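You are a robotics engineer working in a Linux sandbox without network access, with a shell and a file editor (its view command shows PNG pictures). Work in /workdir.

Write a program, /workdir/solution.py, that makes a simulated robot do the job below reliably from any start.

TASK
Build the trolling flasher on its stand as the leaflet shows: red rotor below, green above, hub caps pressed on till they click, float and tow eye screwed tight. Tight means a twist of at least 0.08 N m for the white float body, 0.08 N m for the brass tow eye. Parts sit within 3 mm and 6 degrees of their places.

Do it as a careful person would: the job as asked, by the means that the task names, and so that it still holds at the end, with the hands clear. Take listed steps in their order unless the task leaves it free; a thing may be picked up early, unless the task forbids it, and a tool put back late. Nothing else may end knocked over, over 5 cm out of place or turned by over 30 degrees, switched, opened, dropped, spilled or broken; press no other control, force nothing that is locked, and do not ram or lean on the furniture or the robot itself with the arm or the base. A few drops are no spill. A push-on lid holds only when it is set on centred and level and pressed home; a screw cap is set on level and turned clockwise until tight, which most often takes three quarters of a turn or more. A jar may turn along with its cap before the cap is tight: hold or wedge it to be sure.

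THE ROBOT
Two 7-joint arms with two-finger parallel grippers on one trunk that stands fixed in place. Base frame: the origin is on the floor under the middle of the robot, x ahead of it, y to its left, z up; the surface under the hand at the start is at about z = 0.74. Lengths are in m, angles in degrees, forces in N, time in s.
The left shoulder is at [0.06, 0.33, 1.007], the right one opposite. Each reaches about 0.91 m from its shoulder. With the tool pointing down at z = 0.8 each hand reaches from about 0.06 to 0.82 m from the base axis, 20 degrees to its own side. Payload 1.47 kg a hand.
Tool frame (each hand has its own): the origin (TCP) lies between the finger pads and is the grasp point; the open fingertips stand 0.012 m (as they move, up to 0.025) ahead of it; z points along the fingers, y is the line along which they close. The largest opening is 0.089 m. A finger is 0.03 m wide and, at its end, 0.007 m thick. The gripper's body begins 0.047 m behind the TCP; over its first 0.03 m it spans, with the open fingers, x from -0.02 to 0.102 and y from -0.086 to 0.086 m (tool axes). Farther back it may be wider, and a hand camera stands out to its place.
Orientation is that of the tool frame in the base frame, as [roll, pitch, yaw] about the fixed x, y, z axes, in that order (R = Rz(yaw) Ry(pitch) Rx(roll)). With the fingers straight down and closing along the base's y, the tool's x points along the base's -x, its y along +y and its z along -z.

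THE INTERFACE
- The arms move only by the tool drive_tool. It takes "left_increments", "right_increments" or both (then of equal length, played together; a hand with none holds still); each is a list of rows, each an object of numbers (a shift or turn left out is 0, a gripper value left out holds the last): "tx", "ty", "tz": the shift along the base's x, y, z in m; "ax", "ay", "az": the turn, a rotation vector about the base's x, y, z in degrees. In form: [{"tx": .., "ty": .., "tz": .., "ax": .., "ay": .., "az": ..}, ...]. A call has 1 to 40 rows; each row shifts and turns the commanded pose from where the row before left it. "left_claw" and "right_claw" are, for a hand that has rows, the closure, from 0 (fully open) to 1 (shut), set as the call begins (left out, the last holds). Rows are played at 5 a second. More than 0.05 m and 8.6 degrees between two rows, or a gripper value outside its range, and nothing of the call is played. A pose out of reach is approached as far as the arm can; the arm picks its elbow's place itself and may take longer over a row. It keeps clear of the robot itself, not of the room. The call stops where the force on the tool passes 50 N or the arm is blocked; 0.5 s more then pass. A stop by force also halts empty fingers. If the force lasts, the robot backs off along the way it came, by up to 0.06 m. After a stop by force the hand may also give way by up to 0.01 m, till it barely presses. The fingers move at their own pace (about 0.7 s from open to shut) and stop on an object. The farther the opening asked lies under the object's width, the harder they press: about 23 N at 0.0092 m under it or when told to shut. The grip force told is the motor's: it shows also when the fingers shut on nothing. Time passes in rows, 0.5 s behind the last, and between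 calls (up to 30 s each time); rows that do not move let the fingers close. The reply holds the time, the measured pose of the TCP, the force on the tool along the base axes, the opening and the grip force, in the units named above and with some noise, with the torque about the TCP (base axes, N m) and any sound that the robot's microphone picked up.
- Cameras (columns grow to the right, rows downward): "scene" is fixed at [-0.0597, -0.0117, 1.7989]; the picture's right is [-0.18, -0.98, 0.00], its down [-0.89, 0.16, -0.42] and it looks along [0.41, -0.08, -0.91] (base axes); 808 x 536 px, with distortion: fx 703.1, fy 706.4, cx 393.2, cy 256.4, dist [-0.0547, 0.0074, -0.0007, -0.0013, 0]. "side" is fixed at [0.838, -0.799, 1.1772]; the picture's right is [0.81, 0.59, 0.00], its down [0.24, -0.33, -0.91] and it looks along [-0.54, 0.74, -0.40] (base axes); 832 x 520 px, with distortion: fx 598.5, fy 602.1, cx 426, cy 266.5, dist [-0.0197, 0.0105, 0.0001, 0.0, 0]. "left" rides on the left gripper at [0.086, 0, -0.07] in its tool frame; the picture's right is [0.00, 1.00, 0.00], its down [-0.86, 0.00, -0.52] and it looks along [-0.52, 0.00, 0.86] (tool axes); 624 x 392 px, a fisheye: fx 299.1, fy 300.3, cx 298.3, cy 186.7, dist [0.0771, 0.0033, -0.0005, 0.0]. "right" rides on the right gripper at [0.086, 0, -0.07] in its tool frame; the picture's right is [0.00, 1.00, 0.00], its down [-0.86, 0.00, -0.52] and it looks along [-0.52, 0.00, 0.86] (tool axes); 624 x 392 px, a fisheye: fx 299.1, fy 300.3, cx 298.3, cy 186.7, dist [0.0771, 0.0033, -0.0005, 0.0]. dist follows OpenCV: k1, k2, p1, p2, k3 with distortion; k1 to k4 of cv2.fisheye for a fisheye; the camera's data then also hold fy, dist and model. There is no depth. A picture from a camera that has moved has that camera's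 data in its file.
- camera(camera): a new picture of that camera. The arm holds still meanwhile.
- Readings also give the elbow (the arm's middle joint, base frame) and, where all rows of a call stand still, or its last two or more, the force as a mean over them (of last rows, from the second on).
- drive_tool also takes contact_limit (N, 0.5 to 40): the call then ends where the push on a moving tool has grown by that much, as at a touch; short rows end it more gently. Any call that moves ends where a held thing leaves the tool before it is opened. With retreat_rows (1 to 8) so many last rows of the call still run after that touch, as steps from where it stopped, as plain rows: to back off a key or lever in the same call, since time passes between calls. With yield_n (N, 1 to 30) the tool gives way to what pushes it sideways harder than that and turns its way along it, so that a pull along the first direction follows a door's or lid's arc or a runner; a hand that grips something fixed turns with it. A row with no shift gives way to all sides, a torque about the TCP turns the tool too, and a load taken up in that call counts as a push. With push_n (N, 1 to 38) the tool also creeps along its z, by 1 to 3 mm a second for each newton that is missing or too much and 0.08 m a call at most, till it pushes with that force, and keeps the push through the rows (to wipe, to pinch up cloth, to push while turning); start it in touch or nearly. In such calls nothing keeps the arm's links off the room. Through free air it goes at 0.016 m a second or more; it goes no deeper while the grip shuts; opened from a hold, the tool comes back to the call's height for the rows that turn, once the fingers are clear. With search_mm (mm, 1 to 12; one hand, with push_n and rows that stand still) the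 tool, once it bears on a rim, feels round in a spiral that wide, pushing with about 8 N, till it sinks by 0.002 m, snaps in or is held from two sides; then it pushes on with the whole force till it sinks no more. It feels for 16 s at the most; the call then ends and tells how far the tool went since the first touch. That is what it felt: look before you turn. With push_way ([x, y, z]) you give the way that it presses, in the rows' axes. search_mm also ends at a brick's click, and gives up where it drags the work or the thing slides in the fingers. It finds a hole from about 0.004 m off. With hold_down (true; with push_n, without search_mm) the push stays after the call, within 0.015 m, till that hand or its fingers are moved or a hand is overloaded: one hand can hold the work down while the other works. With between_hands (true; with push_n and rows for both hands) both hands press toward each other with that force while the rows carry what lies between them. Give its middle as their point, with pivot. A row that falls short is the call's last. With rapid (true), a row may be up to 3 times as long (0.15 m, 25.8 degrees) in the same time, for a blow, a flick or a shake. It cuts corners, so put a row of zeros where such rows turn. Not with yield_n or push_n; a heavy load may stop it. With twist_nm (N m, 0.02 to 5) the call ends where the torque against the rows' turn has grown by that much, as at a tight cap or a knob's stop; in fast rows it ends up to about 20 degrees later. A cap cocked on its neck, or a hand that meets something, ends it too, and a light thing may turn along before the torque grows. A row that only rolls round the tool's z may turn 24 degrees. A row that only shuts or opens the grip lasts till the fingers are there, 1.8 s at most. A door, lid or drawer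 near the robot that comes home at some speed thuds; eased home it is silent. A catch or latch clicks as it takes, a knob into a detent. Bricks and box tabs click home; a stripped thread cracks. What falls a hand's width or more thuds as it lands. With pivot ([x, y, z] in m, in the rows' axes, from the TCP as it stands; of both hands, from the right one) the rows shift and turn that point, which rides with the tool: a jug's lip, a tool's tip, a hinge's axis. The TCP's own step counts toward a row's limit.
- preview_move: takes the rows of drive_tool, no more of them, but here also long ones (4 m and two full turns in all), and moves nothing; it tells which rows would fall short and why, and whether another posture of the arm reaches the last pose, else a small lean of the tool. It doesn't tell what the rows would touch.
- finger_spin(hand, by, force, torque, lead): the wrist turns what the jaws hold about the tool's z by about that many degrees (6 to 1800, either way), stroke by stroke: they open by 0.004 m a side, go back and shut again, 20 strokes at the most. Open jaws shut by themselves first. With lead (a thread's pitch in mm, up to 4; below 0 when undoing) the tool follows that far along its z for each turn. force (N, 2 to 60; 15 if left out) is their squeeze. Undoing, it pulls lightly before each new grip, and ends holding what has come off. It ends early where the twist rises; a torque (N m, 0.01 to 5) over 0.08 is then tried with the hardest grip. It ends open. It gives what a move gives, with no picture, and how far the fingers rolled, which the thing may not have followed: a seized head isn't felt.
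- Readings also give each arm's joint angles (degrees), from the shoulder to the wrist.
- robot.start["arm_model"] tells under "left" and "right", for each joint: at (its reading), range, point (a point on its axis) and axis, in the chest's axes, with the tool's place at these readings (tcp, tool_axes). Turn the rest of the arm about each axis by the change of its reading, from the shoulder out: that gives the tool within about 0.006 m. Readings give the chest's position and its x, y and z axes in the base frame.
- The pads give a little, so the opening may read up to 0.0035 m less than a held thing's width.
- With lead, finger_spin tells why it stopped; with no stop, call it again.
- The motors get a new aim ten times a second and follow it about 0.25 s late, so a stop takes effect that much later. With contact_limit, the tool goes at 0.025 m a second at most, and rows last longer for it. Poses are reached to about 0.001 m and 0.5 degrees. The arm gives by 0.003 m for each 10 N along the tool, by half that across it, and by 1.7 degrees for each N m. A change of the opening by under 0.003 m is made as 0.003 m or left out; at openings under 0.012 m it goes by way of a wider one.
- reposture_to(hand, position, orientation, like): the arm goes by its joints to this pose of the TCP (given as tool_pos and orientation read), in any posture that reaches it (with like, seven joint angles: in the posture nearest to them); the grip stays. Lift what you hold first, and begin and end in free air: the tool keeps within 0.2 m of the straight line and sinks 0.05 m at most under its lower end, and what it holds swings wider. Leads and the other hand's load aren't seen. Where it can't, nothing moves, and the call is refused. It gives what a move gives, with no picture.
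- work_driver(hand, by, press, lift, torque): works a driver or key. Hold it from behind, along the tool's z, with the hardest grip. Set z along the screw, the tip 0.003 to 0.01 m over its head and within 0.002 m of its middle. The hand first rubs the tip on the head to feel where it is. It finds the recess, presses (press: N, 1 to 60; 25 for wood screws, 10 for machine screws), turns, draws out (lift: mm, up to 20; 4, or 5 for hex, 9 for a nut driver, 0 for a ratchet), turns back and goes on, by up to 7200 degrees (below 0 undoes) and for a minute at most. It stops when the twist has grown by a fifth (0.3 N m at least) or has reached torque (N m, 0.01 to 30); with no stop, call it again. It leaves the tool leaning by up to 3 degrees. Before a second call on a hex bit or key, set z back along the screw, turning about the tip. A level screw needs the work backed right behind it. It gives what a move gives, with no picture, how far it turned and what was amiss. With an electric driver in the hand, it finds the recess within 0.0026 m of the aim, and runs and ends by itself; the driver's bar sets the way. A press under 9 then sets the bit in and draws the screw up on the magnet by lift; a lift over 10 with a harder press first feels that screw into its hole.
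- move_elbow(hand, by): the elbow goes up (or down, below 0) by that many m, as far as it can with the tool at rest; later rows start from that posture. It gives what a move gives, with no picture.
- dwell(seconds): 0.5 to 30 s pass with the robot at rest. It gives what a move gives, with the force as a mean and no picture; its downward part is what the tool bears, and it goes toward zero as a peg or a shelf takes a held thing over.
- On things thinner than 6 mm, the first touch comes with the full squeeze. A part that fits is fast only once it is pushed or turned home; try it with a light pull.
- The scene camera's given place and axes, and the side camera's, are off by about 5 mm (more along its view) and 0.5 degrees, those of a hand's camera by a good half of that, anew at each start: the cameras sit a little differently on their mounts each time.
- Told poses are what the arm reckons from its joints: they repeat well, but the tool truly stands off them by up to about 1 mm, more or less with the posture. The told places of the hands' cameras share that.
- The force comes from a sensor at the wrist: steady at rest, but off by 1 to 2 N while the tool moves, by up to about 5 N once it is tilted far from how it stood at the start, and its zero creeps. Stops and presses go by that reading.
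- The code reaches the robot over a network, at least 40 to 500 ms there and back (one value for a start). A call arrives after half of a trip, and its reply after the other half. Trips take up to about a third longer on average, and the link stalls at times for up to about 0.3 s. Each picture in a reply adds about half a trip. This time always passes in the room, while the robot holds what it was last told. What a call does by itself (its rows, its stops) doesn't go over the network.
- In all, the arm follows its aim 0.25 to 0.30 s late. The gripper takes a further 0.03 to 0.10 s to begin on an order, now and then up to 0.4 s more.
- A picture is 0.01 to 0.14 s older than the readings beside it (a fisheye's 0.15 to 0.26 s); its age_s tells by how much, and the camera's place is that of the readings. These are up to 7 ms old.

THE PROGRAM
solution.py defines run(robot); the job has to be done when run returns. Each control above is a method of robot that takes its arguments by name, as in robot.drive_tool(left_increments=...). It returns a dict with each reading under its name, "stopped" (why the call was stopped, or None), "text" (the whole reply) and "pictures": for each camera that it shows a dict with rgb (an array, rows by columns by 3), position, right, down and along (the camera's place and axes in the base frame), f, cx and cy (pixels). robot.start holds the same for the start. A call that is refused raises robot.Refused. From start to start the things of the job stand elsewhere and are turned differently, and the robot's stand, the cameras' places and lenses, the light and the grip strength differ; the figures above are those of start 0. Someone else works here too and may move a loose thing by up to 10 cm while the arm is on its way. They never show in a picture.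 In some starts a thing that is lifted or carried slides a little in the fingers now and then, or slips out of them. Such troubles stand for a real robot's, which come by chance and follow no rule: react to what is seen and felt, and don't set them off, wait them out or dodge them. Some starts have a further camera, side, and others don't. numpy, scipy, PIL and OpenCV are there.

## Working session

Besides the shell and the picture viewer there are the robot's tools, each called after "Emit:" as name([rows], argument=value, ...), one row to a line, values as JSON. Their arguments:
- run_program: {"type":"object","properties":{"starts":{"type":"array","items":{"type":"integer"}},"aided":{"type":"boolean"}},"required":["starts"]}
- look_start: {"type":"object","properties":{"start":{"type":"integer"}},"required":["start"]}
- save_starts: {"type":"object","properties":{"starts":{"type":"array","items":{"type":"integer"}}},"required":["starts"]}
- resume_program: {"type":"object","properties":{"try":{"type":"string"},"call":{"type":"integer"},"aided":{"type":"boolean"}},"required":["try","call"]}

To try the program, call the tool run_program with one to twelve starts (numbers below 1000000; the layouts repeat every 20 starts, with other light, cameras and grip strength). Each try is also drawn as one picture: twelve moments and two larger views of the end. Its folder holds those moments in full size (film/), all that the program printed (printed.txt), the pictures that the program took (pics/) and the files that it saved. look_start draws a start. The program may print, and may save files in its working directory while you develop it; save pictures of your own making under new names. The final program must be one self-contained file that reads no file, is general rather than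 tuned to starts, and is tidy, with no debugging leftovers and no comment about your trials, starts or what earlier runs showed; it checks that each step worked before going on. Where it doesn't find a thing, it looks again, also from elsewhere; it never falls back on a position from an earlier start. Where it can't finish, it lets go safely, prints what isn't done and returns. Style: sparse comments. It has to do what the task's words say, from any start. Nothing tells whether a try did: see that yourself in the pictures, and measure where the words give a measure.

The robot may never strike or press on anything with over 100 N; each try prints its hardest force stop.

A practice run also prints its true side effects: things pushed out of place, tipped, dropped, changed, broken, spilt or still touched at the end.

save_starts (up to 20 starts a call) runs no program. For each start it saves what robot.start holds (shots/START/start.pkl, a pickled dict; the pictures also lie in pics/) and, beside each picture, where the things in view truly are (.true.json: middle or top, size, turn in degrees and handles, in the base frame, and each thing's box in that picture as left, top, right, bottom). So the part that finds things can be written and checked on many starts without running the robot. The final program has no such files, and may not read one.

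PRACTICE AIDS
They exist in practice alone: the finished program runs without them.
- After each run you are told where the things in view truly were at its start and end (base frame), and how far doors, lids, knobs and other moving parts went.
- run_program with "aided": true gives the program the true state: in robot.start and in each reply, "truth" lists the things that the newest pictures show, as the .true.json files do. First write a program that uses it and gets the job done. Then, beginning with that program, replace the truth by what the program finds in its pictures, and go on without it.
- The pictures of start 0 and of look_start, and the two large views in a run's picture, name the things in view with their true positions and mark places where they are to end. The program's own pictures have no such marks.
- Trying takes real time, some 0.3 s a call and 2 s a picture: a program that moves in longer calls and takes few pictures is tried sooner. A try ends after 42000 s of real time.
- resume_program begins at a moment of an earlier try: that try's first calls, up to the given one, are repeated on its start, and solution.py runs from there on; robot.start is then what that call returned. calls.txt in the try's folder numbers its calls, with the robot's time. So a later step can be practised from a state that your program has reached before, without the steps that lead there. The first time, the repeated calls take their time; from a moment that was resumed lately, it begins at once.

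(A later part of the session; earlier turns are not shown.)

View /workdir/tmp/m0.png

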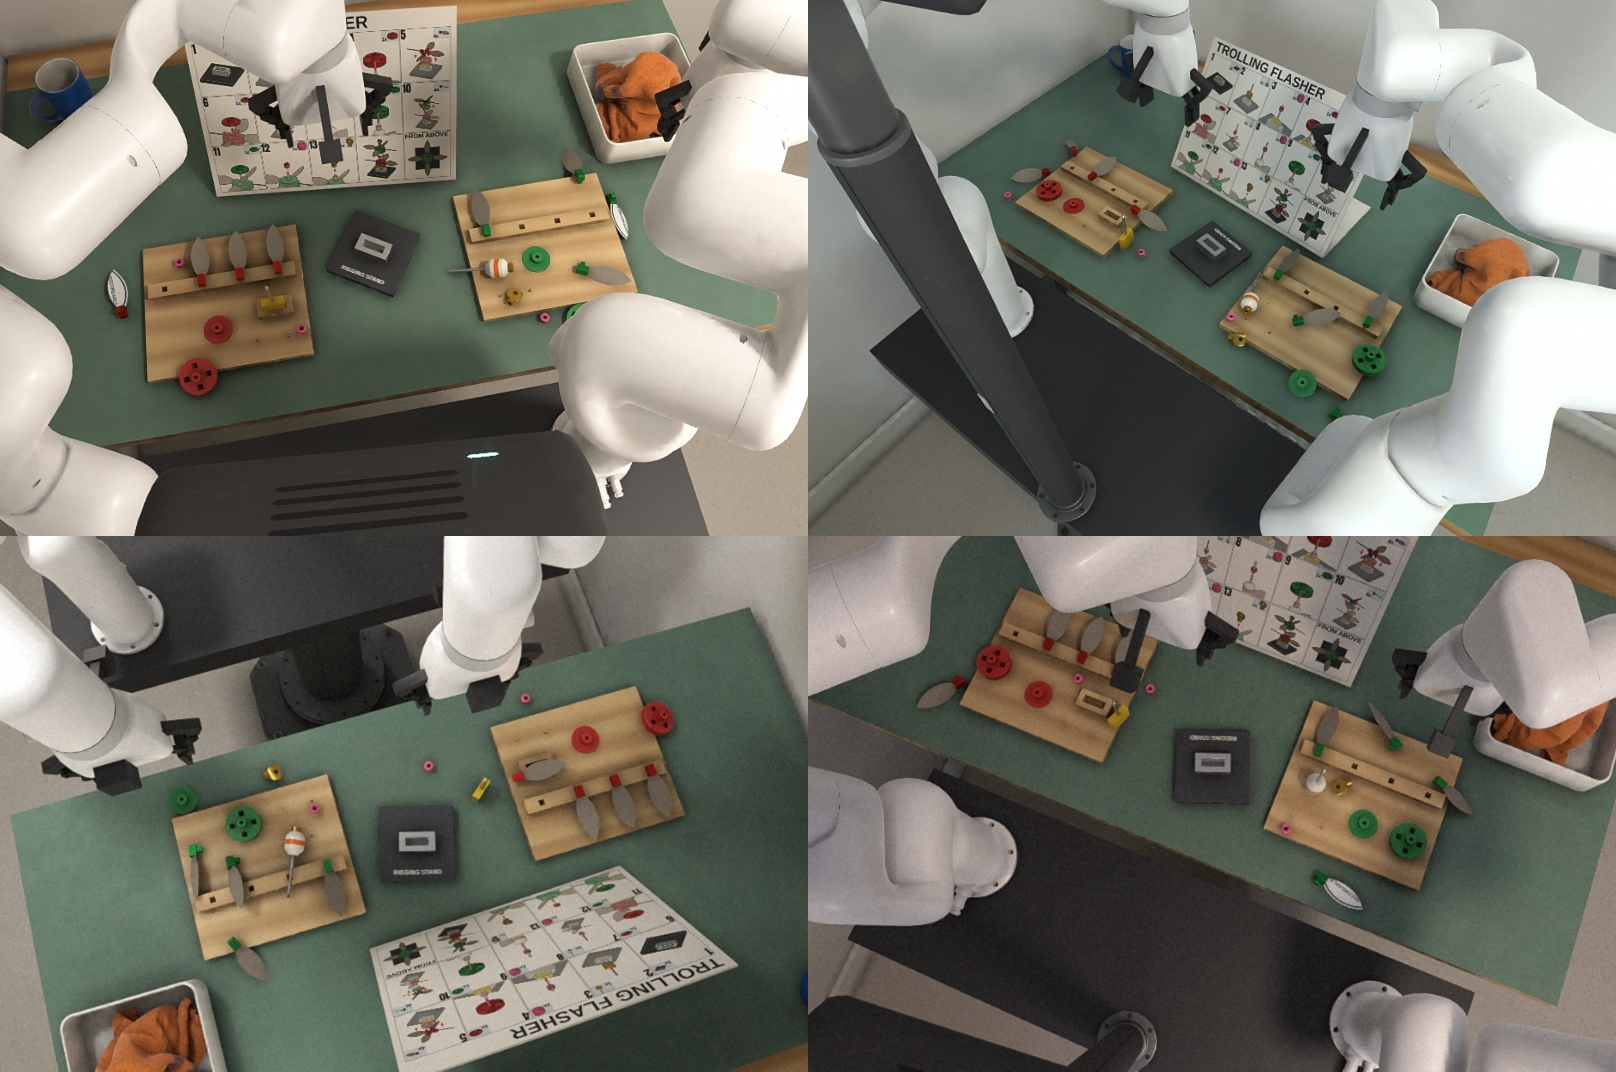

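View /workdir/tmp/m4.png

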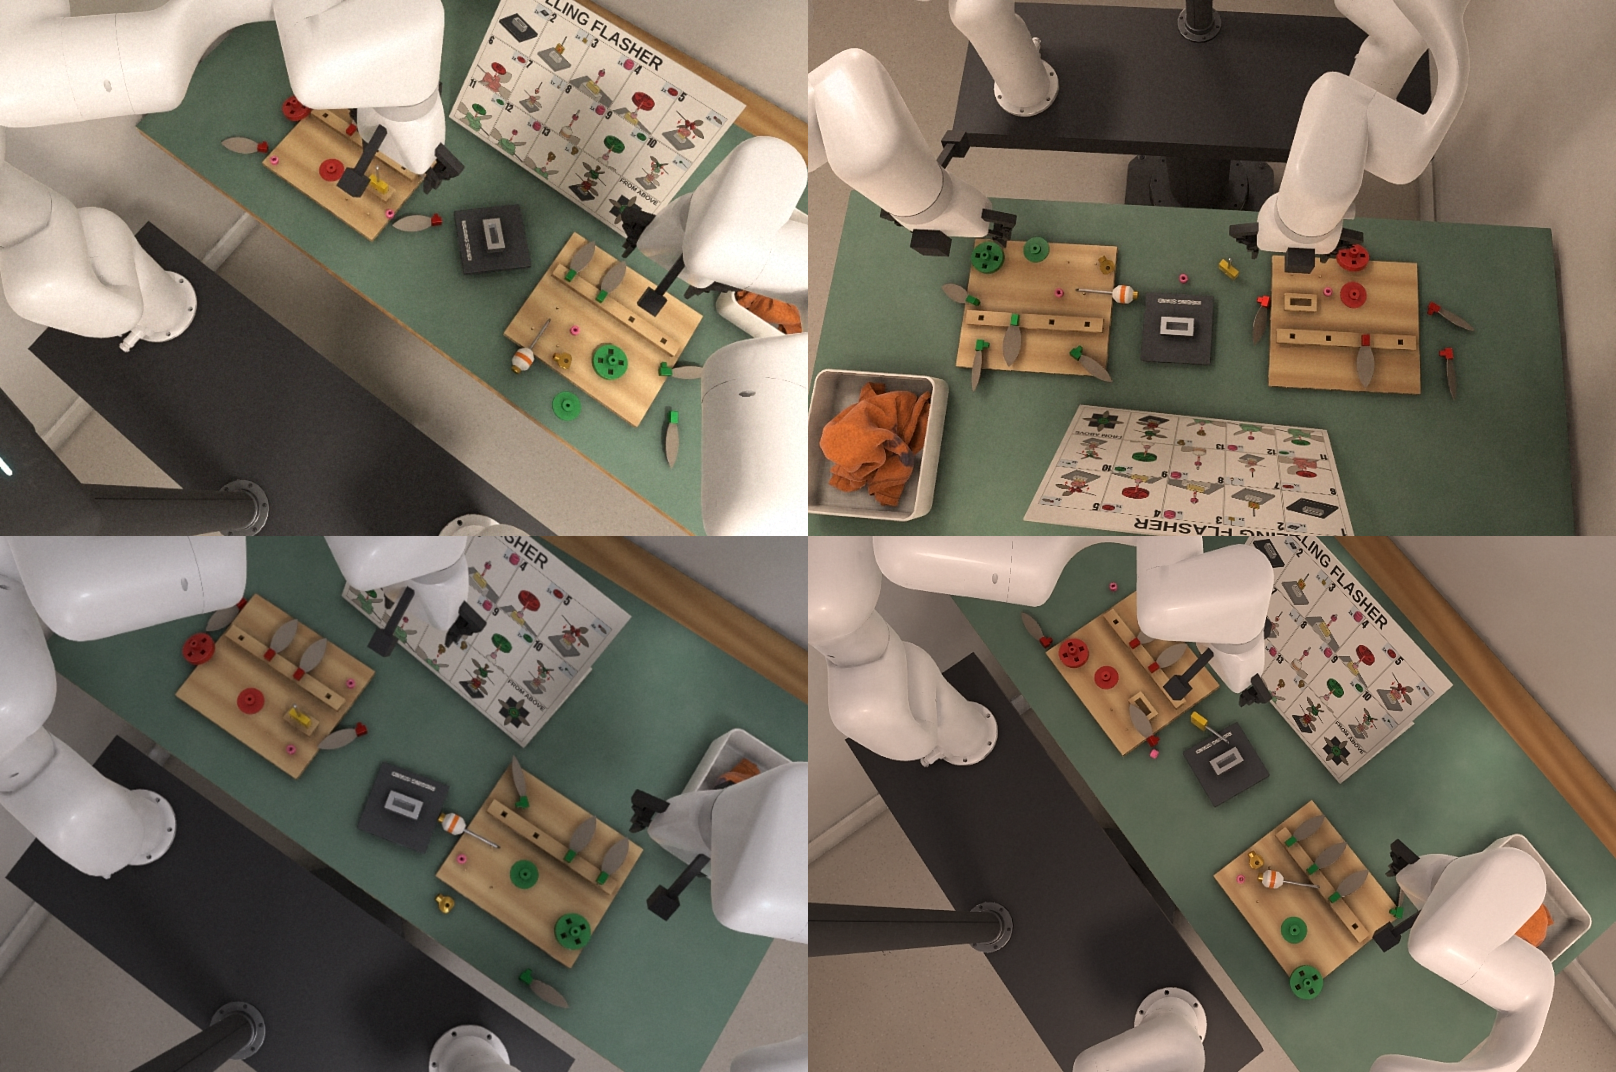

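View /workdir/tmp/m8.png

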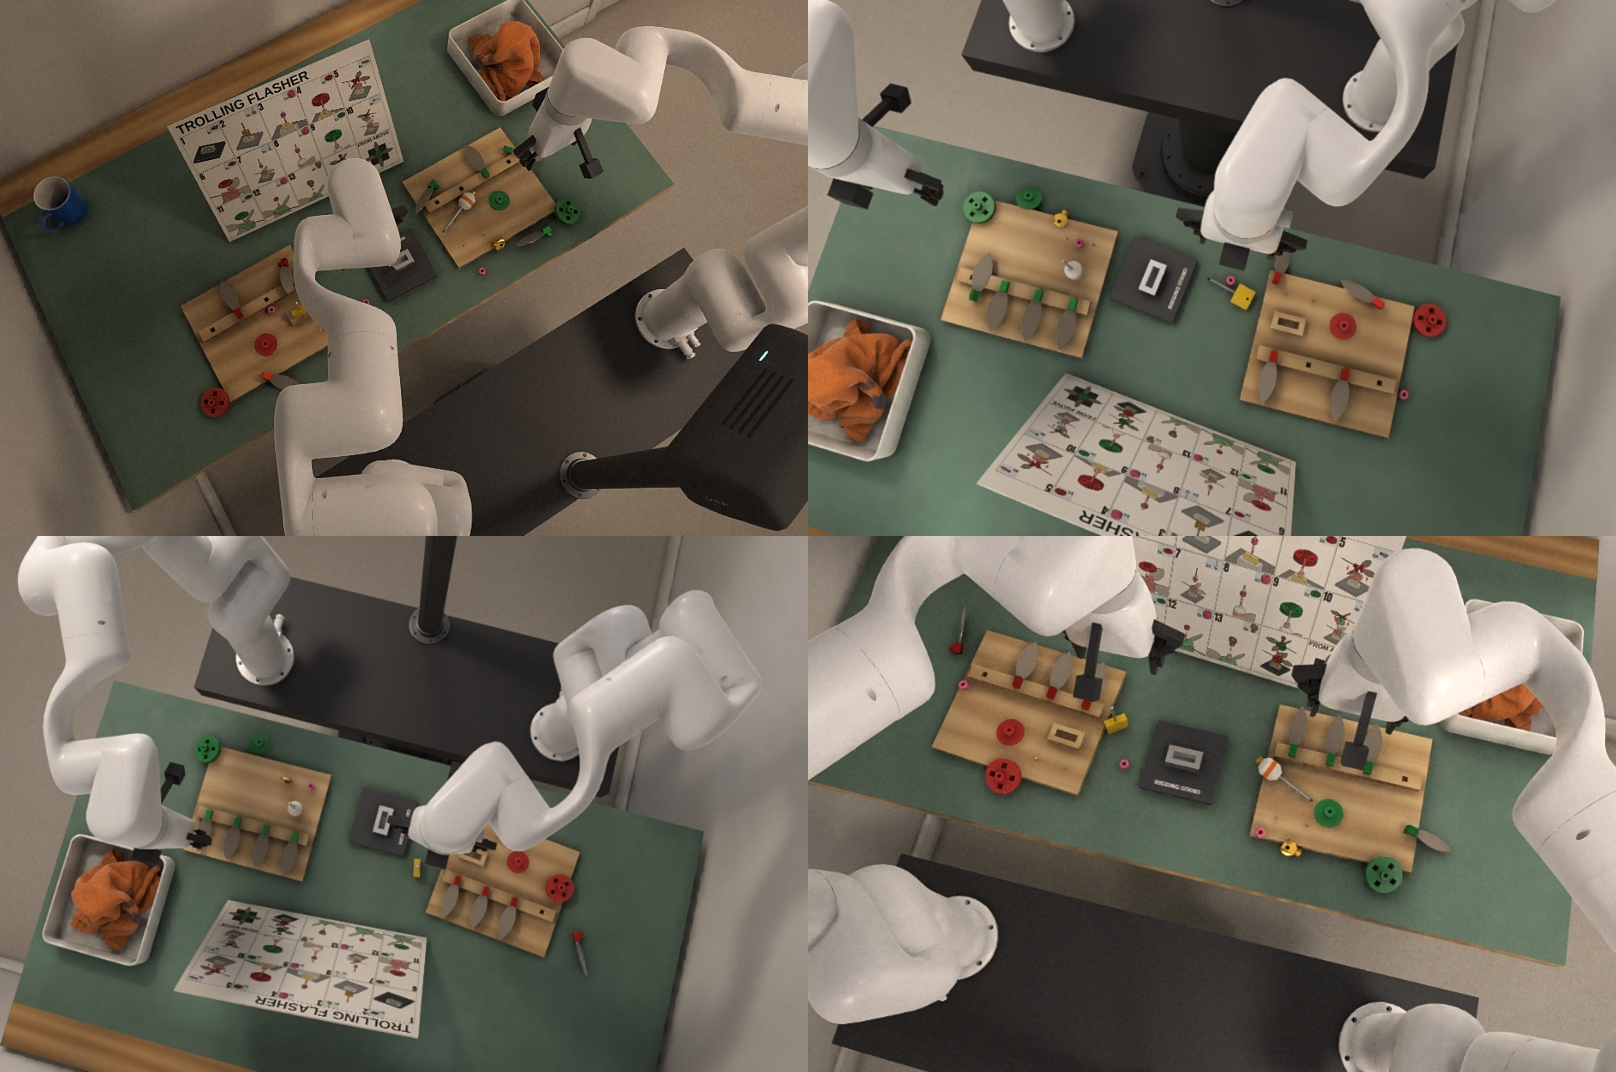

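View /workdir/tmp/m12.png

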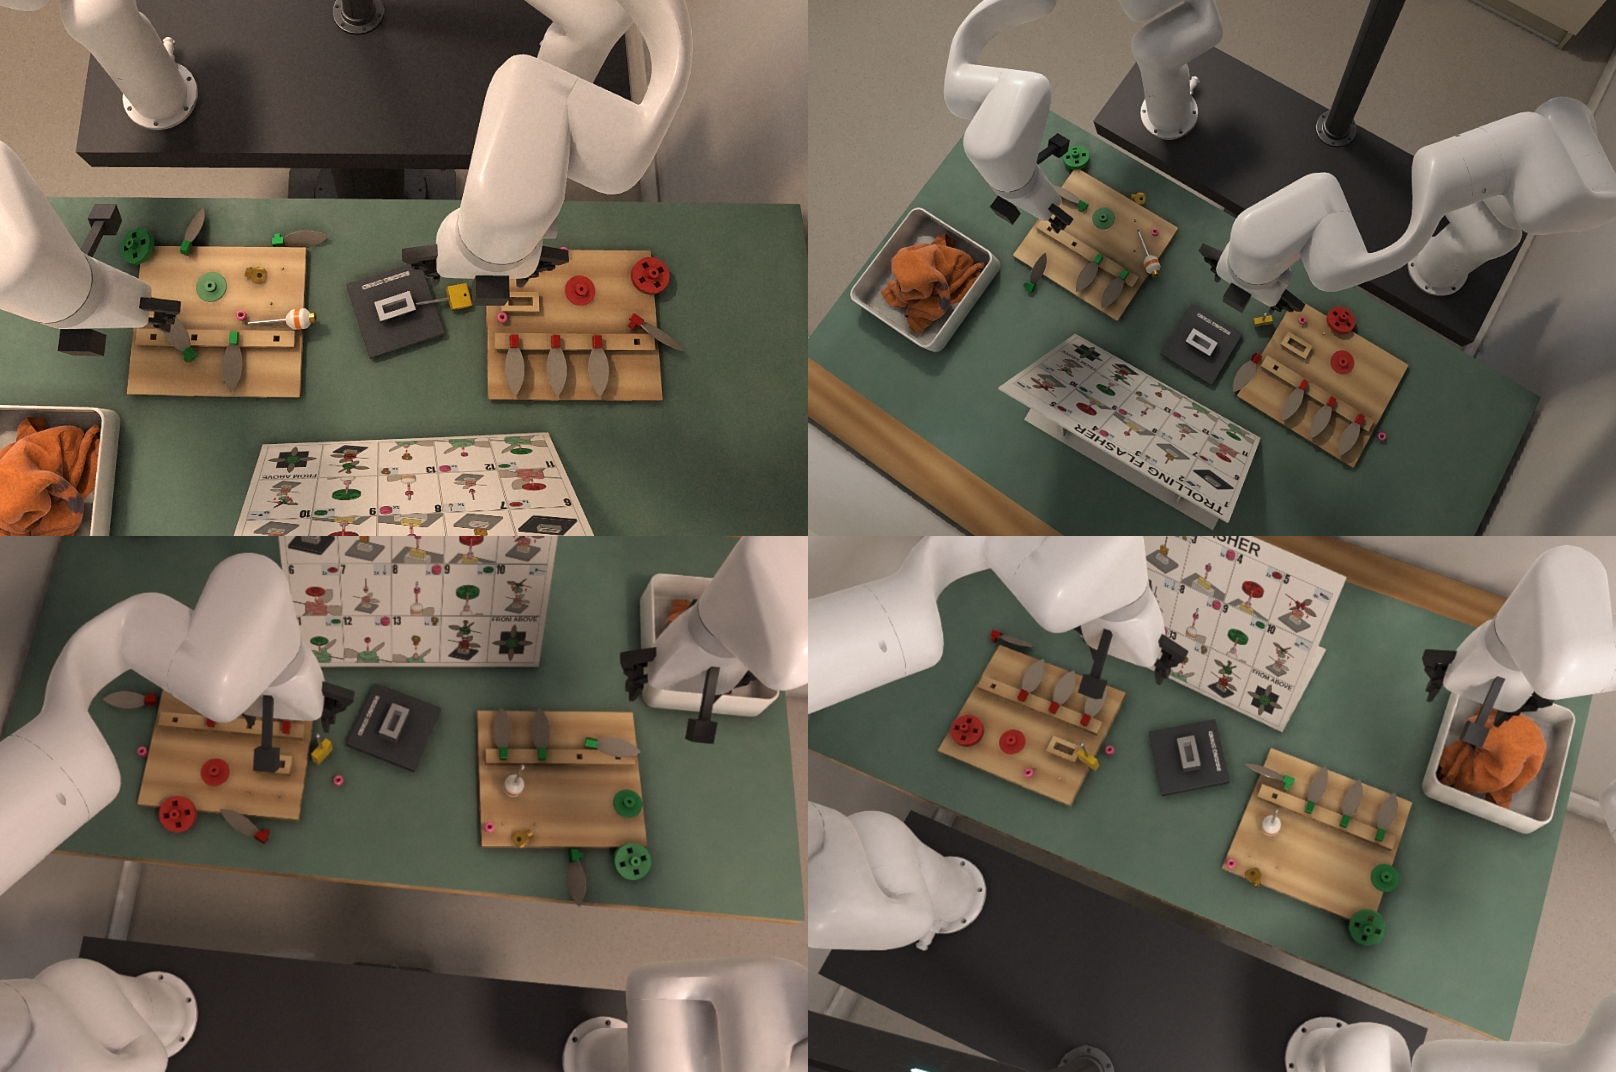

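View /workdir/tmp/m16.png

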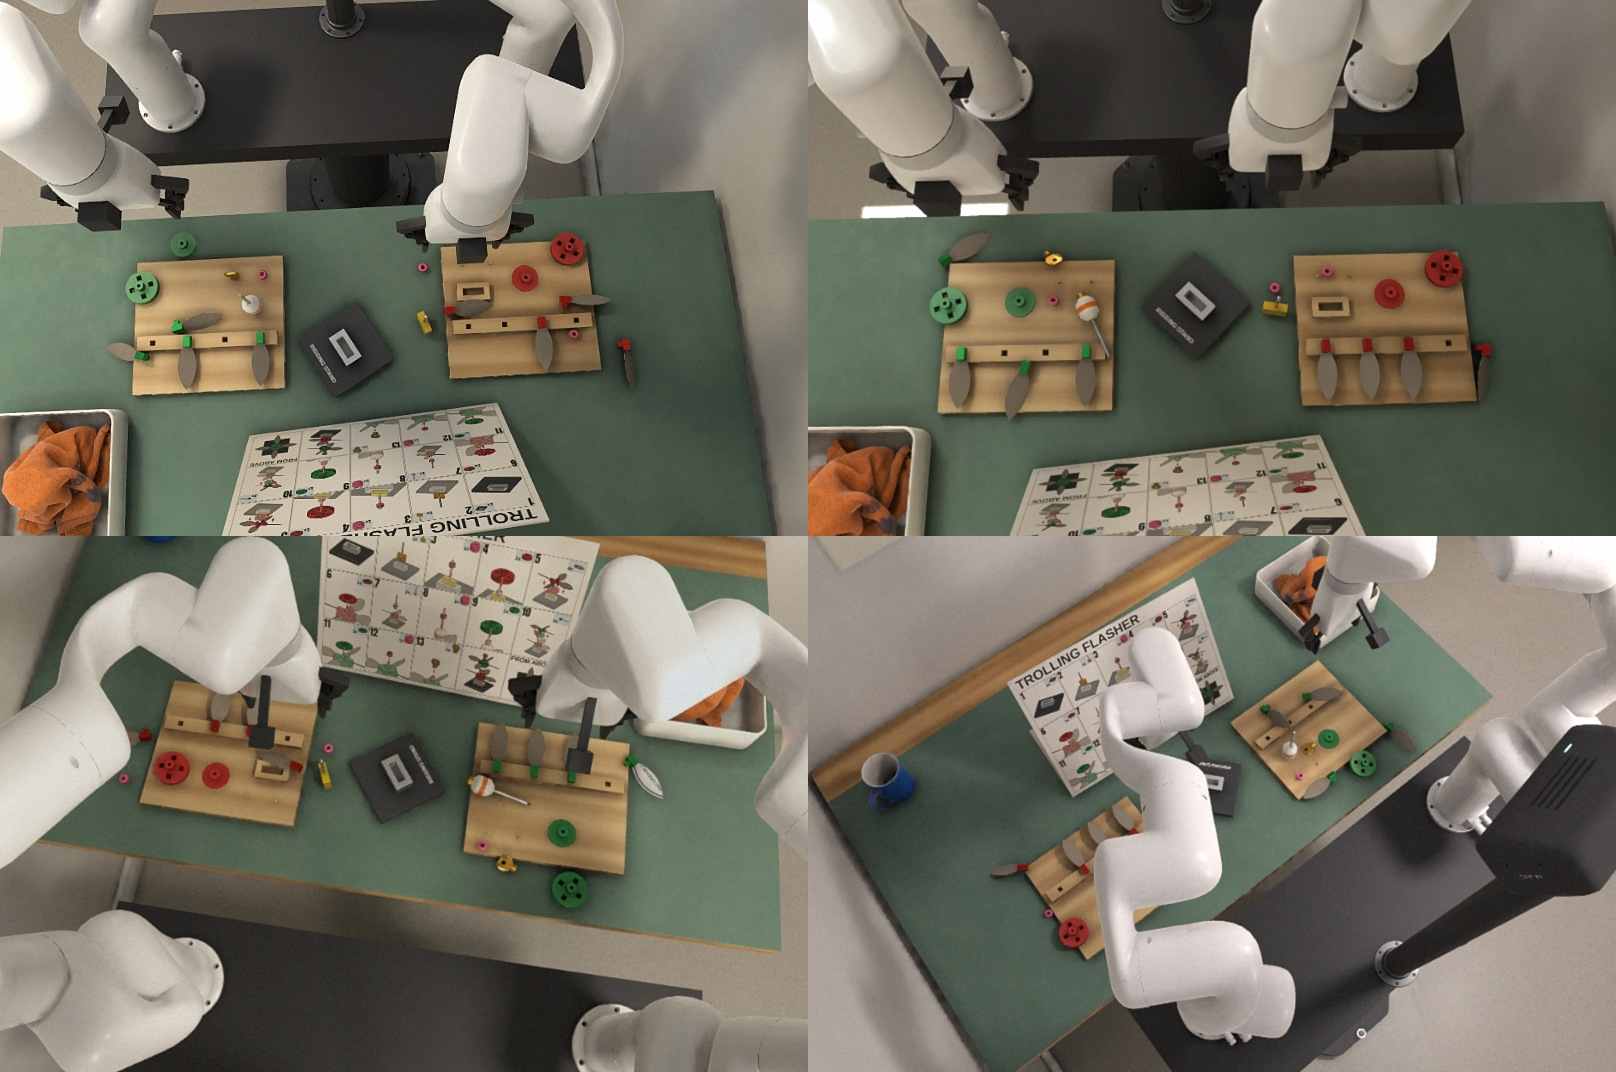

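```bash
cd /workdir; python3 -c "
import json,glob,collections
D=collections.defaultdict(list)
for s in range(20):
    d={}
    for f in glob.glob(f'shots/{s}/pics/*.true.json'):
        for t in json.load(open(f))['things']:
            d[(t['name'],tuple(t['centre']))]=t
    for k in sorted(d):
        t=d[k]; D[t['name']].append((s,t))
for n,L in D.items():
    print(n,len(L),L[0][1]['size'])
    if 'vane' in n:
        print(sorted(collections.Counter((int(t['tilt']),round(t['centre'][2]*1000)) for s,t in L).items()))
    elif 'bead' in n:
        print(sorted(collections.Counter((int(t['tilt']),round(t['centre'][2]*1000)) for s,t in L).items()))
    else:
        print(' '.join(f\"{s}:({t['centre'][0]*1000:.0f},{t['centre'][1]*1000:.0f},{t['centre'][2]*1000:.0f})y{t['yaw']:.0f}t{t['tilt']}\" for s,t in L))
"; python3 -c "
import pickle
for s in range(20):
    d=pickle.load(open(f'shots/{s}/start.pkl','rb'))
    print(s,d['left_tool_pos'],d['right_tool_pos'],d['chest position'], [ (k,round(v['f']),v['rgb'].shape[1]) for k,v in d['pictures'].items()], d['arm_model']['left']['point'][0])
"
```

```text
green leaf vane 80 [0.089, 0.027, 0.024]
[((0, 766), 39), ((9, 746), 1), ((10, 759), 1), ((20, 752), 7), ((29, 761), 1), ((34, 751), 1), ((41, 764), 1), ((42, 765), 2), ((43, 765), 1), ((47, 745), 1), ((69, 772), 1), ((74, 750), 6), ((74, 762), 8), ((75, 761), 1), ((77, 762), 1), ((83, 764), 1), ((85, 772), 1), ((90, 758), 2), ((90, 765), 1), ((97, 754), 1), ((119, 750), 1), ((175, 751), 1)]
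green rotor hub 20 [0.056, 0.056, 0.024]
0:(250,-373,752)y136t0 1:(359,-276,764)y-40t0 2:(468,-219,764)y-5t0 3:(340,-288,764)y-90t0 4:(437,-339,764)y-150t0 5:(411,-349,764)y85t0 6:(325,-350,764)y57t0 7:(292,-415,764)y170t0 8:(359,-290,759)y145t15 9:(446,-323,764)y156t0 10:(289,-390,761)y-77t20 11:(309,-287,760)y-26t17 12:(327,-338,762)y-78t22 13:(256,-441,759)y45t14 14:(356,-365,759)y-158t14 15:(270,-322,763)y-175t25 16:(422,-366,764)y17t0 17:(445,-373,764)y-160t0 18:(288,-245,752)y-30t0 19:(249,-232,758)y135t13
pink spacer bead 60 [0.015, 0.015, 0.012]
[((0, 746), 20), ((0, 758), 36), ((90, 747), 2), ((180, 746), 2)]
red hub cap 20 [0.047, 0.047, 0.011]
0:(340,204,757)y-90t0 1:(340,404,757)y-90t0 2:(490,354,757)y-90t0 3:(340,354,757)y-90t0 4:(440,254,757)y-90t0 5:(440,304,757)y-90t0 6:(340,304,757)y-90t0 7:(340,254,757)y-90t0 8:(440,404,757)y-90t0 9:(490,354,757)y-90t0 10:(353,304,757)y-96t0 11:(398,353,757)y-94t0 12:(390,354,757)y-90t0 13:(340,254,757)y-90t0 14:(440,304,757)y-90t0 15:(340,354,757)y-90t0 16:(440,304,757)y-90t0 17:(440,304,757)y-90t0 18:(390,354,757)y-90t0 19:(340,354,757)y-90t0
red leaf vane 80 [0.089, 0.027, 0.024]
[((0, 766), 45), ((9, 758), 2), ((10, 770), 1), ((19, 752), 1), ((20, 752), 5), ((28, 750), 1), ((55, 759), 1), ((69, 771), 1), ((74, 750), 15), ((74, 762), 2), ((75, 750), 1), ((76, 750), 1), ((84, 764), 1), ((90, 753), 2), ((174, 751), 1)]
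red rotor hub 20 [0.056, 0.056, 0.024]
0:(266,240,762)y7t21 1:(340,478,764)y-90t0 2:(490,485,760)y110t17 3:(361,445,764)y-178t0 4:(506,395,758)y107t14 5:(370,302,763)y-90t25 6:(364,438,760)y172t16 7:(318,331,764)y-14t0 8:(390,547,758)y53t13 9:(442,501,752)y91t0 10:(385,399,764)y43t0 11:(320,339,761)y-90t19 12:(367,463,764)y28t0 13:(267,211,762)y-12t22 14:(362,350,761)y-76t19 15:(327,436,764)y13t0 16:(393,383,764)y143t0 17:(404,391,764)y162t0 18:(390,428,764)y-90t0 19:(333,460,764)y173t0
rigging stand 20 [0.12, 0.12, 0.033]
0:(430,-62,756)y-123t0 1:(407,90,756)y78t0 2:(574,37,756)y75t0 3:(337,42,756)y111t0 4:(506,-59,756)y-137t0 5:(516,-1,756)y-90t0 6:(338,-14,756)y104t0 7:(420,-20,756)y173t0 8:(447,83,756)y87t0 9:(492,14,756)y173t0 10:(342,11,756)y180t0 11:(418,61,756)y-90t0 12:(420,70,756)y-71t0 13:(455,-2,756)y-90t0 14:(548,25,756)y163t0 15:(435,57,756)y34t0 16:(545,-14,756)y31t0 17:(448,6,756)y46t0 18:(435,55,756)y36t0 19:(415,58,756)y42t0
yellow keel weight 20 [0.036, 0.012, 0.087]
0:(360,110,797)y-90t0 1:(331,247,783)y-171t0 2:(522,160,783)y129t0 3:(350,211,795)y-19t0 4:(460,160,797)y-90t0 5:(408,82,783)y53t0 6:(360,210,797)y-90t0 7:(436,49,758)y-74t90 8:(460,310,797)y-90t0 9:(476,148,746)y-14t90 10:(419,103,783)y12t0 11:(453,186,783)y-53t0 12:(407,142,754)y-167t79 13:(353,78,783)y-49t0 14:(490,136,783)y146t0 15:(357,211,795)y-105t0 16:(509,122,783)y-160t0 17:(460,126,783)y-100t0 18:(416,173,783)y24t0 19:(360,260,797)y-90t0
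0 [0.4624, -0.0161, 1.0713] [0.3902, -0.4977, 1.0632] [0.0, 0.0001, 1.0071] [('scene', 703, 808), ('right', 299, 624), ('left', 299, 624), ('side', 598, 832)] [0.06, 0.33, 0.0]
1 [0.4214, 0.192, 1.0465] [0.4372, -0.1513, 1.0377] [0.0001, -0.0, 1.007] [('scene', 562, 808), ('right', 299, 624), ('left', 299, 624), ('side', 687, 832)] [0.06, 0.33, 0.0]
2 [0.4463, 0.1214, 1.0458] [0.4309, -0.2606, 1.0624] [-0.0001, -0.0, 1.0069] [('scene', 666, 808), ('right', 299, 624), ('left', 299, 624), ('side', 670, 832)] [0.06, 0.33, 0.0]
3 [0.3726, 0.1204, 1.0896] [0.4711, -0.2211, 0.9904] [-0.0001, 0.0001, 1.0071] [('scene', 703, 808), ('right', 299, 624), ('left', 299, 624), ('side', 687, 832)] [0.06, 0.33, 0.0]
4 [0.3872, 0.0551, 1.0746] [0.5046, -0.2953, 0.9985] [0.0001, -0.0002, 1.007] [('scene', 640, 808), ('right', 299, 624), ('left', 299, 624), ('side', 630, 832)] [0.06, 0.33, 0.0]
5 [0.4341, 0.1595, 1.0014] [0.4476, -0.2789, 1.0359] [-0.0, -0.0001, 1.007] [('scene', 632, 808), ('right', 299, 624), ('left', 299, 624), ('side', 563, 832)] [0.06, 0.33, 0.0]
6 [0.5259, 0.089, 1.0096] [0.4503, -0.3378, 1.0176] [-0.0002, -0.0, 1.0071] [('scene', 655, 808), ('right', 299, 624), ('left', 299, 624), ('side', 651, 832)] [0.06, 0.33, 0.0]
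7 [0.4607, 0.0441, 1.0008] [0.4773, -0.3812, 0.9868] [-0.0, 0.0001, 1.0069] [('scene', 619, 808), ('right', 299, 624), ('left', 299, 624), ('side', 687, 832)] [0.06, 0.33, 0.0]
8 [0.4327, 0.164, 1.0118] [0.4133, -0.2084, 1.0401] [-0.0, -0.0001, 1.007] [('scene', 703, 808), ('right', 299, 624), ('left', 299, 624), ('side', 636, 832)] [0.06, 0.33, 0.0]
9 [0.4401, 0.143, 0.9859] [0.4884, -0.3237, 1.0238] [0.0001, 0.0001, 1.0069] [('scene', 622, 808), ('right', 299, 624), ('left', 299, 624), ('side', 650, 832)] [0.06, 0.33, 0.0]
10 [0.3736, 0.1189, 1.0744] [0.4763, -0.3239, 1.0116] [0.0001, 0.0, 1.0069] [('scene', 703, 808), ('right', 299, 624), ('left', 299, 624), ('side', 687, 832)] [0.06, 0.33, 0.0]
11 [0.4395, 0.1443, 1.0402] [0.4344, -0.1586, 1.033] [-0.0001, -0.0, 1.0071] [('scene', 703, 808), ('right', 299, 624), ('left', 299, 624), ('side', 687, 832)] [0.06, 0.33, 0.0]
12 [0.4327, 0.165, 1.0389] [0.484, -0.2426, 1.01] [-0.0002, -0.0, 1.0068] [('scene', 703, 808), ('right', 299, 624), ('left', 299, 624), ('side', 608, 832)] [0.06, 0.33, 0.0]
13 [0.3894, 0.0425, 1.0917] [0.4448, -0.3347, 1.0281] [0.0001, 0.0, 1.0069] [('scene', 703, 808), ('right', 299, 624), ('left', 299, 624), ('side', 574, 832)] [0.06, 0.33, 0.0]
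14 [0.4389, 0.1458, 1.0049] [0.5159, -0.3344, 1.0141] [0.0001, 0.0001, 1.0071] [('scene', 703, 808), ('right', 299, 624), ('left', 299, 624), ('side', 607, 832)] [0.06, 0.33, 0.0]
15 [0.4401, 0.1428, 1.0117] [0.5589, -0.3094, 1.0151] [0.0002, 0.0001, 1.007] [('scene', 657, 808), ('right', 299, 624), ('left', 299, 624), ('side', 687, 832)] [0.06, 0.33, 0.0]
16 [0.4337, 0.1636, 1.0185] [0.3921, -0.2465, 1.0911] [-0.0001, 0.0001, 1.007] [('scene', 640, 808), ('right', 299, 624), ('left', 299, 624), ('side', 687, 832)] [0.06, 0.33, 0.0]
17 [0.3793, 0.0987, 1.0777] [0.4019, -0.2294, 1.0885] [0.0001, -0.0001, 1.007] [('scene', 701, 808), ('right', 299, 624), ('left', 299, 624), ('side', 630, 832)] [0.06, 0.33, 0.0]
18 [0.4179, 0.1992, 1.0192] [0.4332, -0.163, 1.0426] [-0.0002, -0.0, 1.0068] [('scene', 703, 808), ('right', 299, 624), ('left', 299, 624), ('side', 687, 832)] [0.06, 0.33, 0.0]
19 [0.4429, 0.135, 1.0318] [0.4087, -0.2176, 1.0739] [-0.0001, 0.0, 1.007] [('scene', 703, 808), ('right', 299, 624), ('left', 299, 624), ('side', 636, 832)] [0.06, 0.33, 0.0]
```

```bash
cd /workdir; mkdir -p dev; cat > dev/base.py <<'EOF'
import math
import time

import cv2
import numpy as np
from scipy.spatial.transform import Rotation as Rot

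def unit(v):
    v = np.asarray(v, float)
    return v / np.linalg.norm(v)

def rpy(o):
    return Rot.from_euler('xyz', o, degrees=True).as_matrix()

def rotv(v):
    return Rot.from_rotvec(np.asarray(v, float), degrees=True).as_matrix()

def down(yaw=0.0):
    return rotv([0, 0, yaw]) @ np.diag([-1.0, 1.0, -1.0])

class Cam:
    def __init__(s, d):
        s.p = np.array(d['position'], float)
        s.R = np.array([d['right'], d['down'], d['along']], float).T
        u, _, vt = np.linalg.svd(s.R); s.R = u @ vt
        s.K = np.array([[d['f'], 0, d['cx']], [0, d['fy'], d['cy']], [0, 0, 1.0]])
        s.dist = np.array(d['dist'], float); s.fish = d['model'] == 'fisheye'
        s.rgb = d.get('rgb')
    def project(s, P):
        Q = (np.atleast_2d(P) - s.p) @ s.R
        if s.fish:
            r = np.hypot(Q[:, 0], Q[:, 1]) + 1e-12
            t = np.arctan2(r, Q[:, 2]); k = s.dist; t2 = t * t
            td = t * (1 + t2 * (k[0] + t2 * (k[1] + t2 * (k[2] + t2 * k[3]))))
            xy = Q[:, :2] * (td / r)[:, None]
            return xy * [s.K[0, 0], s.K[1, 1]] + s.K[:2, 2]
        return cv2.projectPoints(Q.reshape(-1, 1, 3), np.zeros(3), np.zeros(3), s.K, s.dist)[0].reshape(-1, 2)
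    def rays(s, uv):
        uv = np.atleast_2d(np.asarray(uv, float))
        if s.fish:
            xy = (uv - s.K[:2, 2]) / [s.K[0, 0], s.K[1, 1]]
            td = np.hypot(xy[:, 0], xy[:, 1]) + 1e-12; t = td.copy(); k = s.dist
            for _ in range(12):
                t2 = t * t
                t = td / (1 + t2 * (k[0] + t2 * (k[1] + t2 * (k[2] + t2 * k[3]))))
            d = np.c_[xy * (np.sin(t) / td)[:, None], np.cos(t)]
        else:
            xy = cv2.undistortPoints(uv.reshape(-1, 1, 2), s.K, s.dist).reshape(-1, 2)
            d = np.c_[xy, np.ones(len(xy))]; d /= np.linalg.norm(d, axis=1)[:, None]
        return d @ s.R.T
    def onz(s, uv, z):
        d = s.rays(uv)
        return s.p + d * ((z - s.p[2]) / d[:, 2])[:, None]

def tri(obs):
    A = np.zeros((3, 3)); b = np.zeros(3)
    for c, uv in obs:
        d = c.rays(uv)[0]; M = np.eye(3) - np.outer(d, d); A += M; b += M @ c.p
    return np.linalg.solve(A, b)

CAM_P = np.array([0.086, 0, -0.07])
CAM_R = np.array([[0, 1, 0], [-0.856, 0, -0.517], [-0.517, 0, 0.856]]).T

class Bot:
    def __init__(s, robot):
        s.r = robot; s.last = robot.start
        s.cmd = {h: s.pose(h) for h in ('left', 'right')}
    def pose(s, h):
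        return np.array(s.last[h + '_tool_pos'], float), rpy(s.last[h + '_orientation'])
    def rows(s, h, p, R, step=0.045, ang=8.0):
        p0, R0 = s.pose(h)
        d = np.asarray(p, float) - p0
        w = Rot.from_matrix(R @ R0.T).as_rotvec(degrees=True)
        n = max(1, math.ceil(np.linalg.norm(d) / step), math.ceil(np.linalg.norm(w) / ang))
        return [dict(zip(('tx', 'ty', 'tz', 'ax', 'ay', 'az'), map(float, np.r_[d, w] / n)))] * n
    def drive(s, h, rows, claw=None, **kw):
        kw[h + '_increments'] = rows
        if claw is not None: kw[h + '_claw'] = claw
        s.last = s.r.drive_tool(**kw)
        return s.last
    def go(s, h, p, R=None, claw=None, step=0.045, ang=8.0, **kw):
        if R is None: R = s.pose(h)[1]
        r = s.drive(h, s.rows(h, p, R, step, ang), claw, **kw)
        q, S = s.pose(h)
        print('go', h, np.round(p, 4), 'err', np.round((q - p) * 1000, 1), round(np.degrees(Rot.from_matrix(S @ R.T).magnitude()), 2), r['stopped'], r['time'])
        return r
    def pic(s, name):
        r = s.r.camera(camera=name)
        if 'left_tool_pos' in r: s.last = r
        return r
    def look(s, h, target, direction, dist, yaw=0.0):
        """camera at dist from target looking along direction; picture's right horizontal"""
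        a = unit(direction)
        right = rotv([0, 0, yaw]) @ [0, 1, 0]; right = unit(right - a * (right @ a))
        C = np.array([right, np.cross(a, right), a]).T
        R = C @ CAM_R.T
        u, _, vt = np.linalg.svd(R); R = u @ vt
        return np.asarray(target) - a * dist - R @ CAM_P, R
EOF
python3 -c "
import sys; sys.path.insert(0,'dev')
from base import *
import pickle
s=pickle.load(open('shots/0/start.pkl','rb'))
sc=Cam(s['pictures']['scene']); si=Cam(s['pictures']['side']); le=Cam(s['pictures']['left'])
print(sc.onz([[217,196],[456,180]],0.745))
print(tri([(sc,[456,180]),(si,[505,375])]))
print(tri([(sc,[457,7]),(si,[690,180])]), tri([(sc,[457,7]),(le,[85,392])]))
print(le.onz([[152,150],[428,171]],0.745))
"
```

```text
[[ 0.58619988  0.17917383  0.745     ]
 [ 0.54311389 -0.23285967  0.745     ]]
[ 0.54481375 -0.23037169  0.7477098 ]
[ 0.70662739 -0.23928533  1.01581139] [ 0.64604102 -0.22501674  1.05743251]
[[ 0.54896473 -0.24052679  0.745     ]
 [ 0.58584462  0.18873647  0.745     ]]
```

```bash
cd /workdir; cat > dev/e1.py <<'EOF'
def run(robot):
    b = Bot(robot)
    print(robot.start.keys())
    BL = np.array([0.586, 0.185, 0.745]); BR = np.array([0.545, -0.235, 0.745])
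    u = unit(BR - BL); f = np.array([-u[1], u[0], 0]); v = f * 0.5 + np.array([0, 0, 0.866]); n = np.cross(u, v)
    print(u, v, n)
    b.go('left', [0.36, 0.0, 1.05], down())
    for hv, us in ((0.215, (0.08, 0.21, 0.34)), (0.135, (0.34, 0.21, 0.08)), (0.07, (0.08, 0.21, 0.34))):
        for hu in us:
            T = BL + u * hu + v * hv
            dirn = -n if hv > 0.1 else -n + np.array([0, 0, -0.35])
            p, R = b.look('left', T, dirn, 0.165, yaw=-5)
            b.go('left', p, R)
            r = b.pic('left')
    print(r['text'])
    print(r.keys())
EOF
cat dev/base.py dev/e1.py > solution.py
```

```text
(no output)
```

Emit:
run_program(starts=[0], aided=true)

```text
start 0: the program ran to its end; ended at 25 s after 19 calls; force stops 0; side effects: none; picture: runs/002_start0/film.png
truly, at the start (base frame, m): rigging stand middle [0.43, -0.062, 0.756], turned -123.0 degrees; yellow keel weight middle [0.36, 0.11, 0.797], turned -90.0 degrees; pink spacer bead middle [0.465, 0.258, 0.758], turned 100.0 degrees; pink spacer bead middle [0.315, 0.073, 0.758], turned -104.0 degrees; pink spacer bead middle [0.267, -0.313, 0.746], turned -74.0 degrees; red rotor hub middle [0.266, 0.24, 0.762], turned 7.0 degrees; red leaf vane middle [0.435, 0.364, 0.751], turned 10.0 degrees; red leaf vane middle [0.457, 0.221, 0.766], turned 0.0 degrees; red leaf vane middle [0.457, 0.159, 0.766], turned 0.0 degrees; red leaf vane middle [0.457, 0.097, 0.766], turned 0.0 degrees; green rotor hub middle [0.25, -0.373, 0.752], turned 136.0 degrees; green leaf vane middle [0.461, -0.251, 0.766], turned 0.0 degrees; green leaf vane middle [0.421, -0.487, 0.751], turned -180.0 degrees; green leaf vane middle [0.32, -0.426, 0.762], turned -116.0 degrees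; green leaf vane middle [0.534, -0.437, 0.752], turned 0.0 degrees; red hub cap middle [0.34, 0.204, 0.757], turned -90.0 degrees
truly, at the end (base frame, m): rigging stand middle [0.43, -0.062, 0.756], turned -123.0 degrees; yellow keel weight middle [0.36, 0.11, 0.797], turned -90.0 degrees; pink spacer bead middle [0.315, 0.073, 0.758], turned -104.0 degrees; pink spacer bead middle [0.267, -0.313, 0.746], turned -74.0 degrees; red rotor hub middle [0.266, 0.24, 0.762], turned 7.0 degrees; red leaf vane middle [0.435, 0.364, 0.751], turned 10.0 degrees; red leaf vane middle [0.457, 0.221, 0.766], turned 0.0 degrees; red leaf vane middle [0.457, 0.159, 0.766], turned 0.0 degrees; red leaf vane middle [0.457, 0.097, 0.766], turned 0.0 degrees; green rotor hub middle [0.25, -0.373, 0.752], turned 136.0 degrees; green leaf vane middle [0.461, -0.251, 0.766], turned 0.0 degrees; green leaf vane middle [0.421, -0.487, 0.751], turned -180.0 degrees; green leaf vane middle [0.32, -0.426, 0.762], turned -116.0 degrees; green leaf vane middle [0.534, -0.437, 0.752], turned 0.0 degrees; red hub cap middle [0.34, 0.204, 0.757], turned -90.0 degrees; green hub cap middle [0.367, -0.325, 0.757], turned -77.0 degrees
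dict_keys(['stopped', 'text', 'time', 'left_tool_pos', 'left_orientation', 'left_wrist_force', 'left_moment', 'left_opening', 'left_grasp_force', 'left_joint angles', 'left_elbow', 'right_tool_pos', 'right_orientation', 'right_wrist_force', 'right_moment', 'right_opening', 'right_grasp_force', 'right_joint angles', 'right_elbow', 'chest position', 'chest axes', 'truth', 'pictures', 'arm_model'])
[-0.09715722 -0.99526905  0.        ] [ 0.49763452 -0.04857861  0.866     ] [-0.86190299  0.08413815  0.5       ]
go left [0.36 0.   1.05] err [ 0.2  0.3 -0.1] 0.1 None 1.5
go left [0.6516 0.0984 0.9939] err [-0.  -1.   0.7] 0.36 None 4.6
go left [ 0.639  -0.031   0.9939] err [-0.1  1.9 -0.7] 0.23 None 7.4
go left [ 0.6264 -0.1604  0.9939] err [-0.7 -0.6 -0.2] 0.29 None 9.6
go left [ 0.5865 -0.1565  0.9246] err [ 0.9 -0.7 -0. ] 0.4 None 12.2
go left [ 0.5992 -0.0271  0.9246] err [-0.1 -0.8 -0.1] 0.24 None 15.0
go left [0.6118 0.1023 0.9246] err [-0.7  1.   0.1] 0.11 None 17.2
go left [0.5961 0.1039 0.8748] err [0.4 0.7 0.7] 0.08 None 19.9
go left [ 0.5835 -0.0255  0.8748] err [-0.2 -1.1 -0.1] 0.15 None 22.1
go left [ 0.5709 -0.1549  0.8748] err [ 0.1  0.1 -0.4] 0.22 None 24.2
taken
dict_keys(['stopped', 'text', 'taken', 'truth', 'pictures'])
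```

```bash
cd /workdir; ls -R runs/002_start0 | head -60; cat runs/002_start0/calls.txt | head -8 | cut -c1-300; cat > tmp/leaf.py <<'EOF'
import sys,glob,json; sys.path.insert(0,'dev')
from base import *
BL = np.array([0.586, 0.185, 0.745]); BR = np.array([0.545, -0.235, 0.745])
u = unit(BR - BL); f = np.array([-u[1], u[0], 0]); v = f * 0.5 + np.array([0, 0, 0.866]); n = np.cross(u, v)
fs=sorted(glob.glob('runs/002_start0/pics/*left.png'))
print(fs)
cs=[]
for f in fs:
    d=json.load(open(f[:-3]+'json')); d['rgb']=cv2.imread(f); cs.append(Cam(d))
cs=cs[-9:]
T=[(hv,hu) for hv, us in ((0.215, (0.08, 0.21, 0.34)), (0.135, (0.34, 0.21, 0.08)), (0.07, (0.08, 0.21, 0.34))) for hu in us]
tiles={}
for c,(hv,hu) in zip(cs,T):
    S=3000
    hv2={0.215:0.225,0.135:0.14,0.07:0.055}[hv]
    a,b=np.meshgrid(hu+np.arange(-260,260)/S,hv2-np.arange(-150,150)/S)
    P=BL+a.reshape(-1,1)*u+b.reshape(-1,1)*v
    uv=c.project(P).reshape(300,520,2).astype(np.float32)
    tiles[hv,hu]=cv2.remap(c.rgb,uv[...,0],uv[...,1],cv2.INTER_CUBIC)
cv2.imwrite('tmp/leaf.png',np.vstack([np.hstack([tiles[hv,hu] for hu in (0.08,0.21,0.34)]) for hv in (0.215,0.135,0.07)]))
EOF
python3 tmp/leaf.py
```

```text
runs/002_start0:
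calls.txt
film
film.png
pics
printed.txt
solution.py

runs/002_start0/film:
00_0s.png
01_0s.png
02_7s.png
03_7s.png
04_7s.png
05_13s.png
06_13s.png
07_20s.png
08_20s.png
09_20s.png
10_25s.png
11_25s.png

runs/002_start0/pics:
000_left.json
000_left.png
000_right.json
000_right.png
000_scene.json
000_scene.png
000_side.json
000_side.png
003_left.json
003_left.png
006_left.json
006_left.png
008_left.json
008_left.png
010_left.json
010_left.png
013_left.json
013_left.png
015_left.json
015_left.png
018_left.json
018_left.png
020_left.json
020_left.png
022_left.json
022_left.png
1 1.5 s drive_tool
2 4.6 s drive_tool
3 5.0 s camera
4 7.4 s drive_tool
5 7.8 s camera
6 9.6 s drive_tool
7 9.9 s camera
8 12.2 s drive_tool
['runs/002_start0/pics/000_left.png', 'runs/002_start0/pics/003_left.png', 'runs/002_start0/pics/006_left.png', 'runs/002_start0/pics/008_left.png', 'runs/002_start0/pics/010_left.png', 'runs/002_start0/pics/013_left.png', 'runs/002_start0/pics/015_left.png', 'runs/002_start0/pics/018_left.png', 'runs/002_start0/pics/020_left.png', 'runs/002_start0/pics/022_left.png']
```

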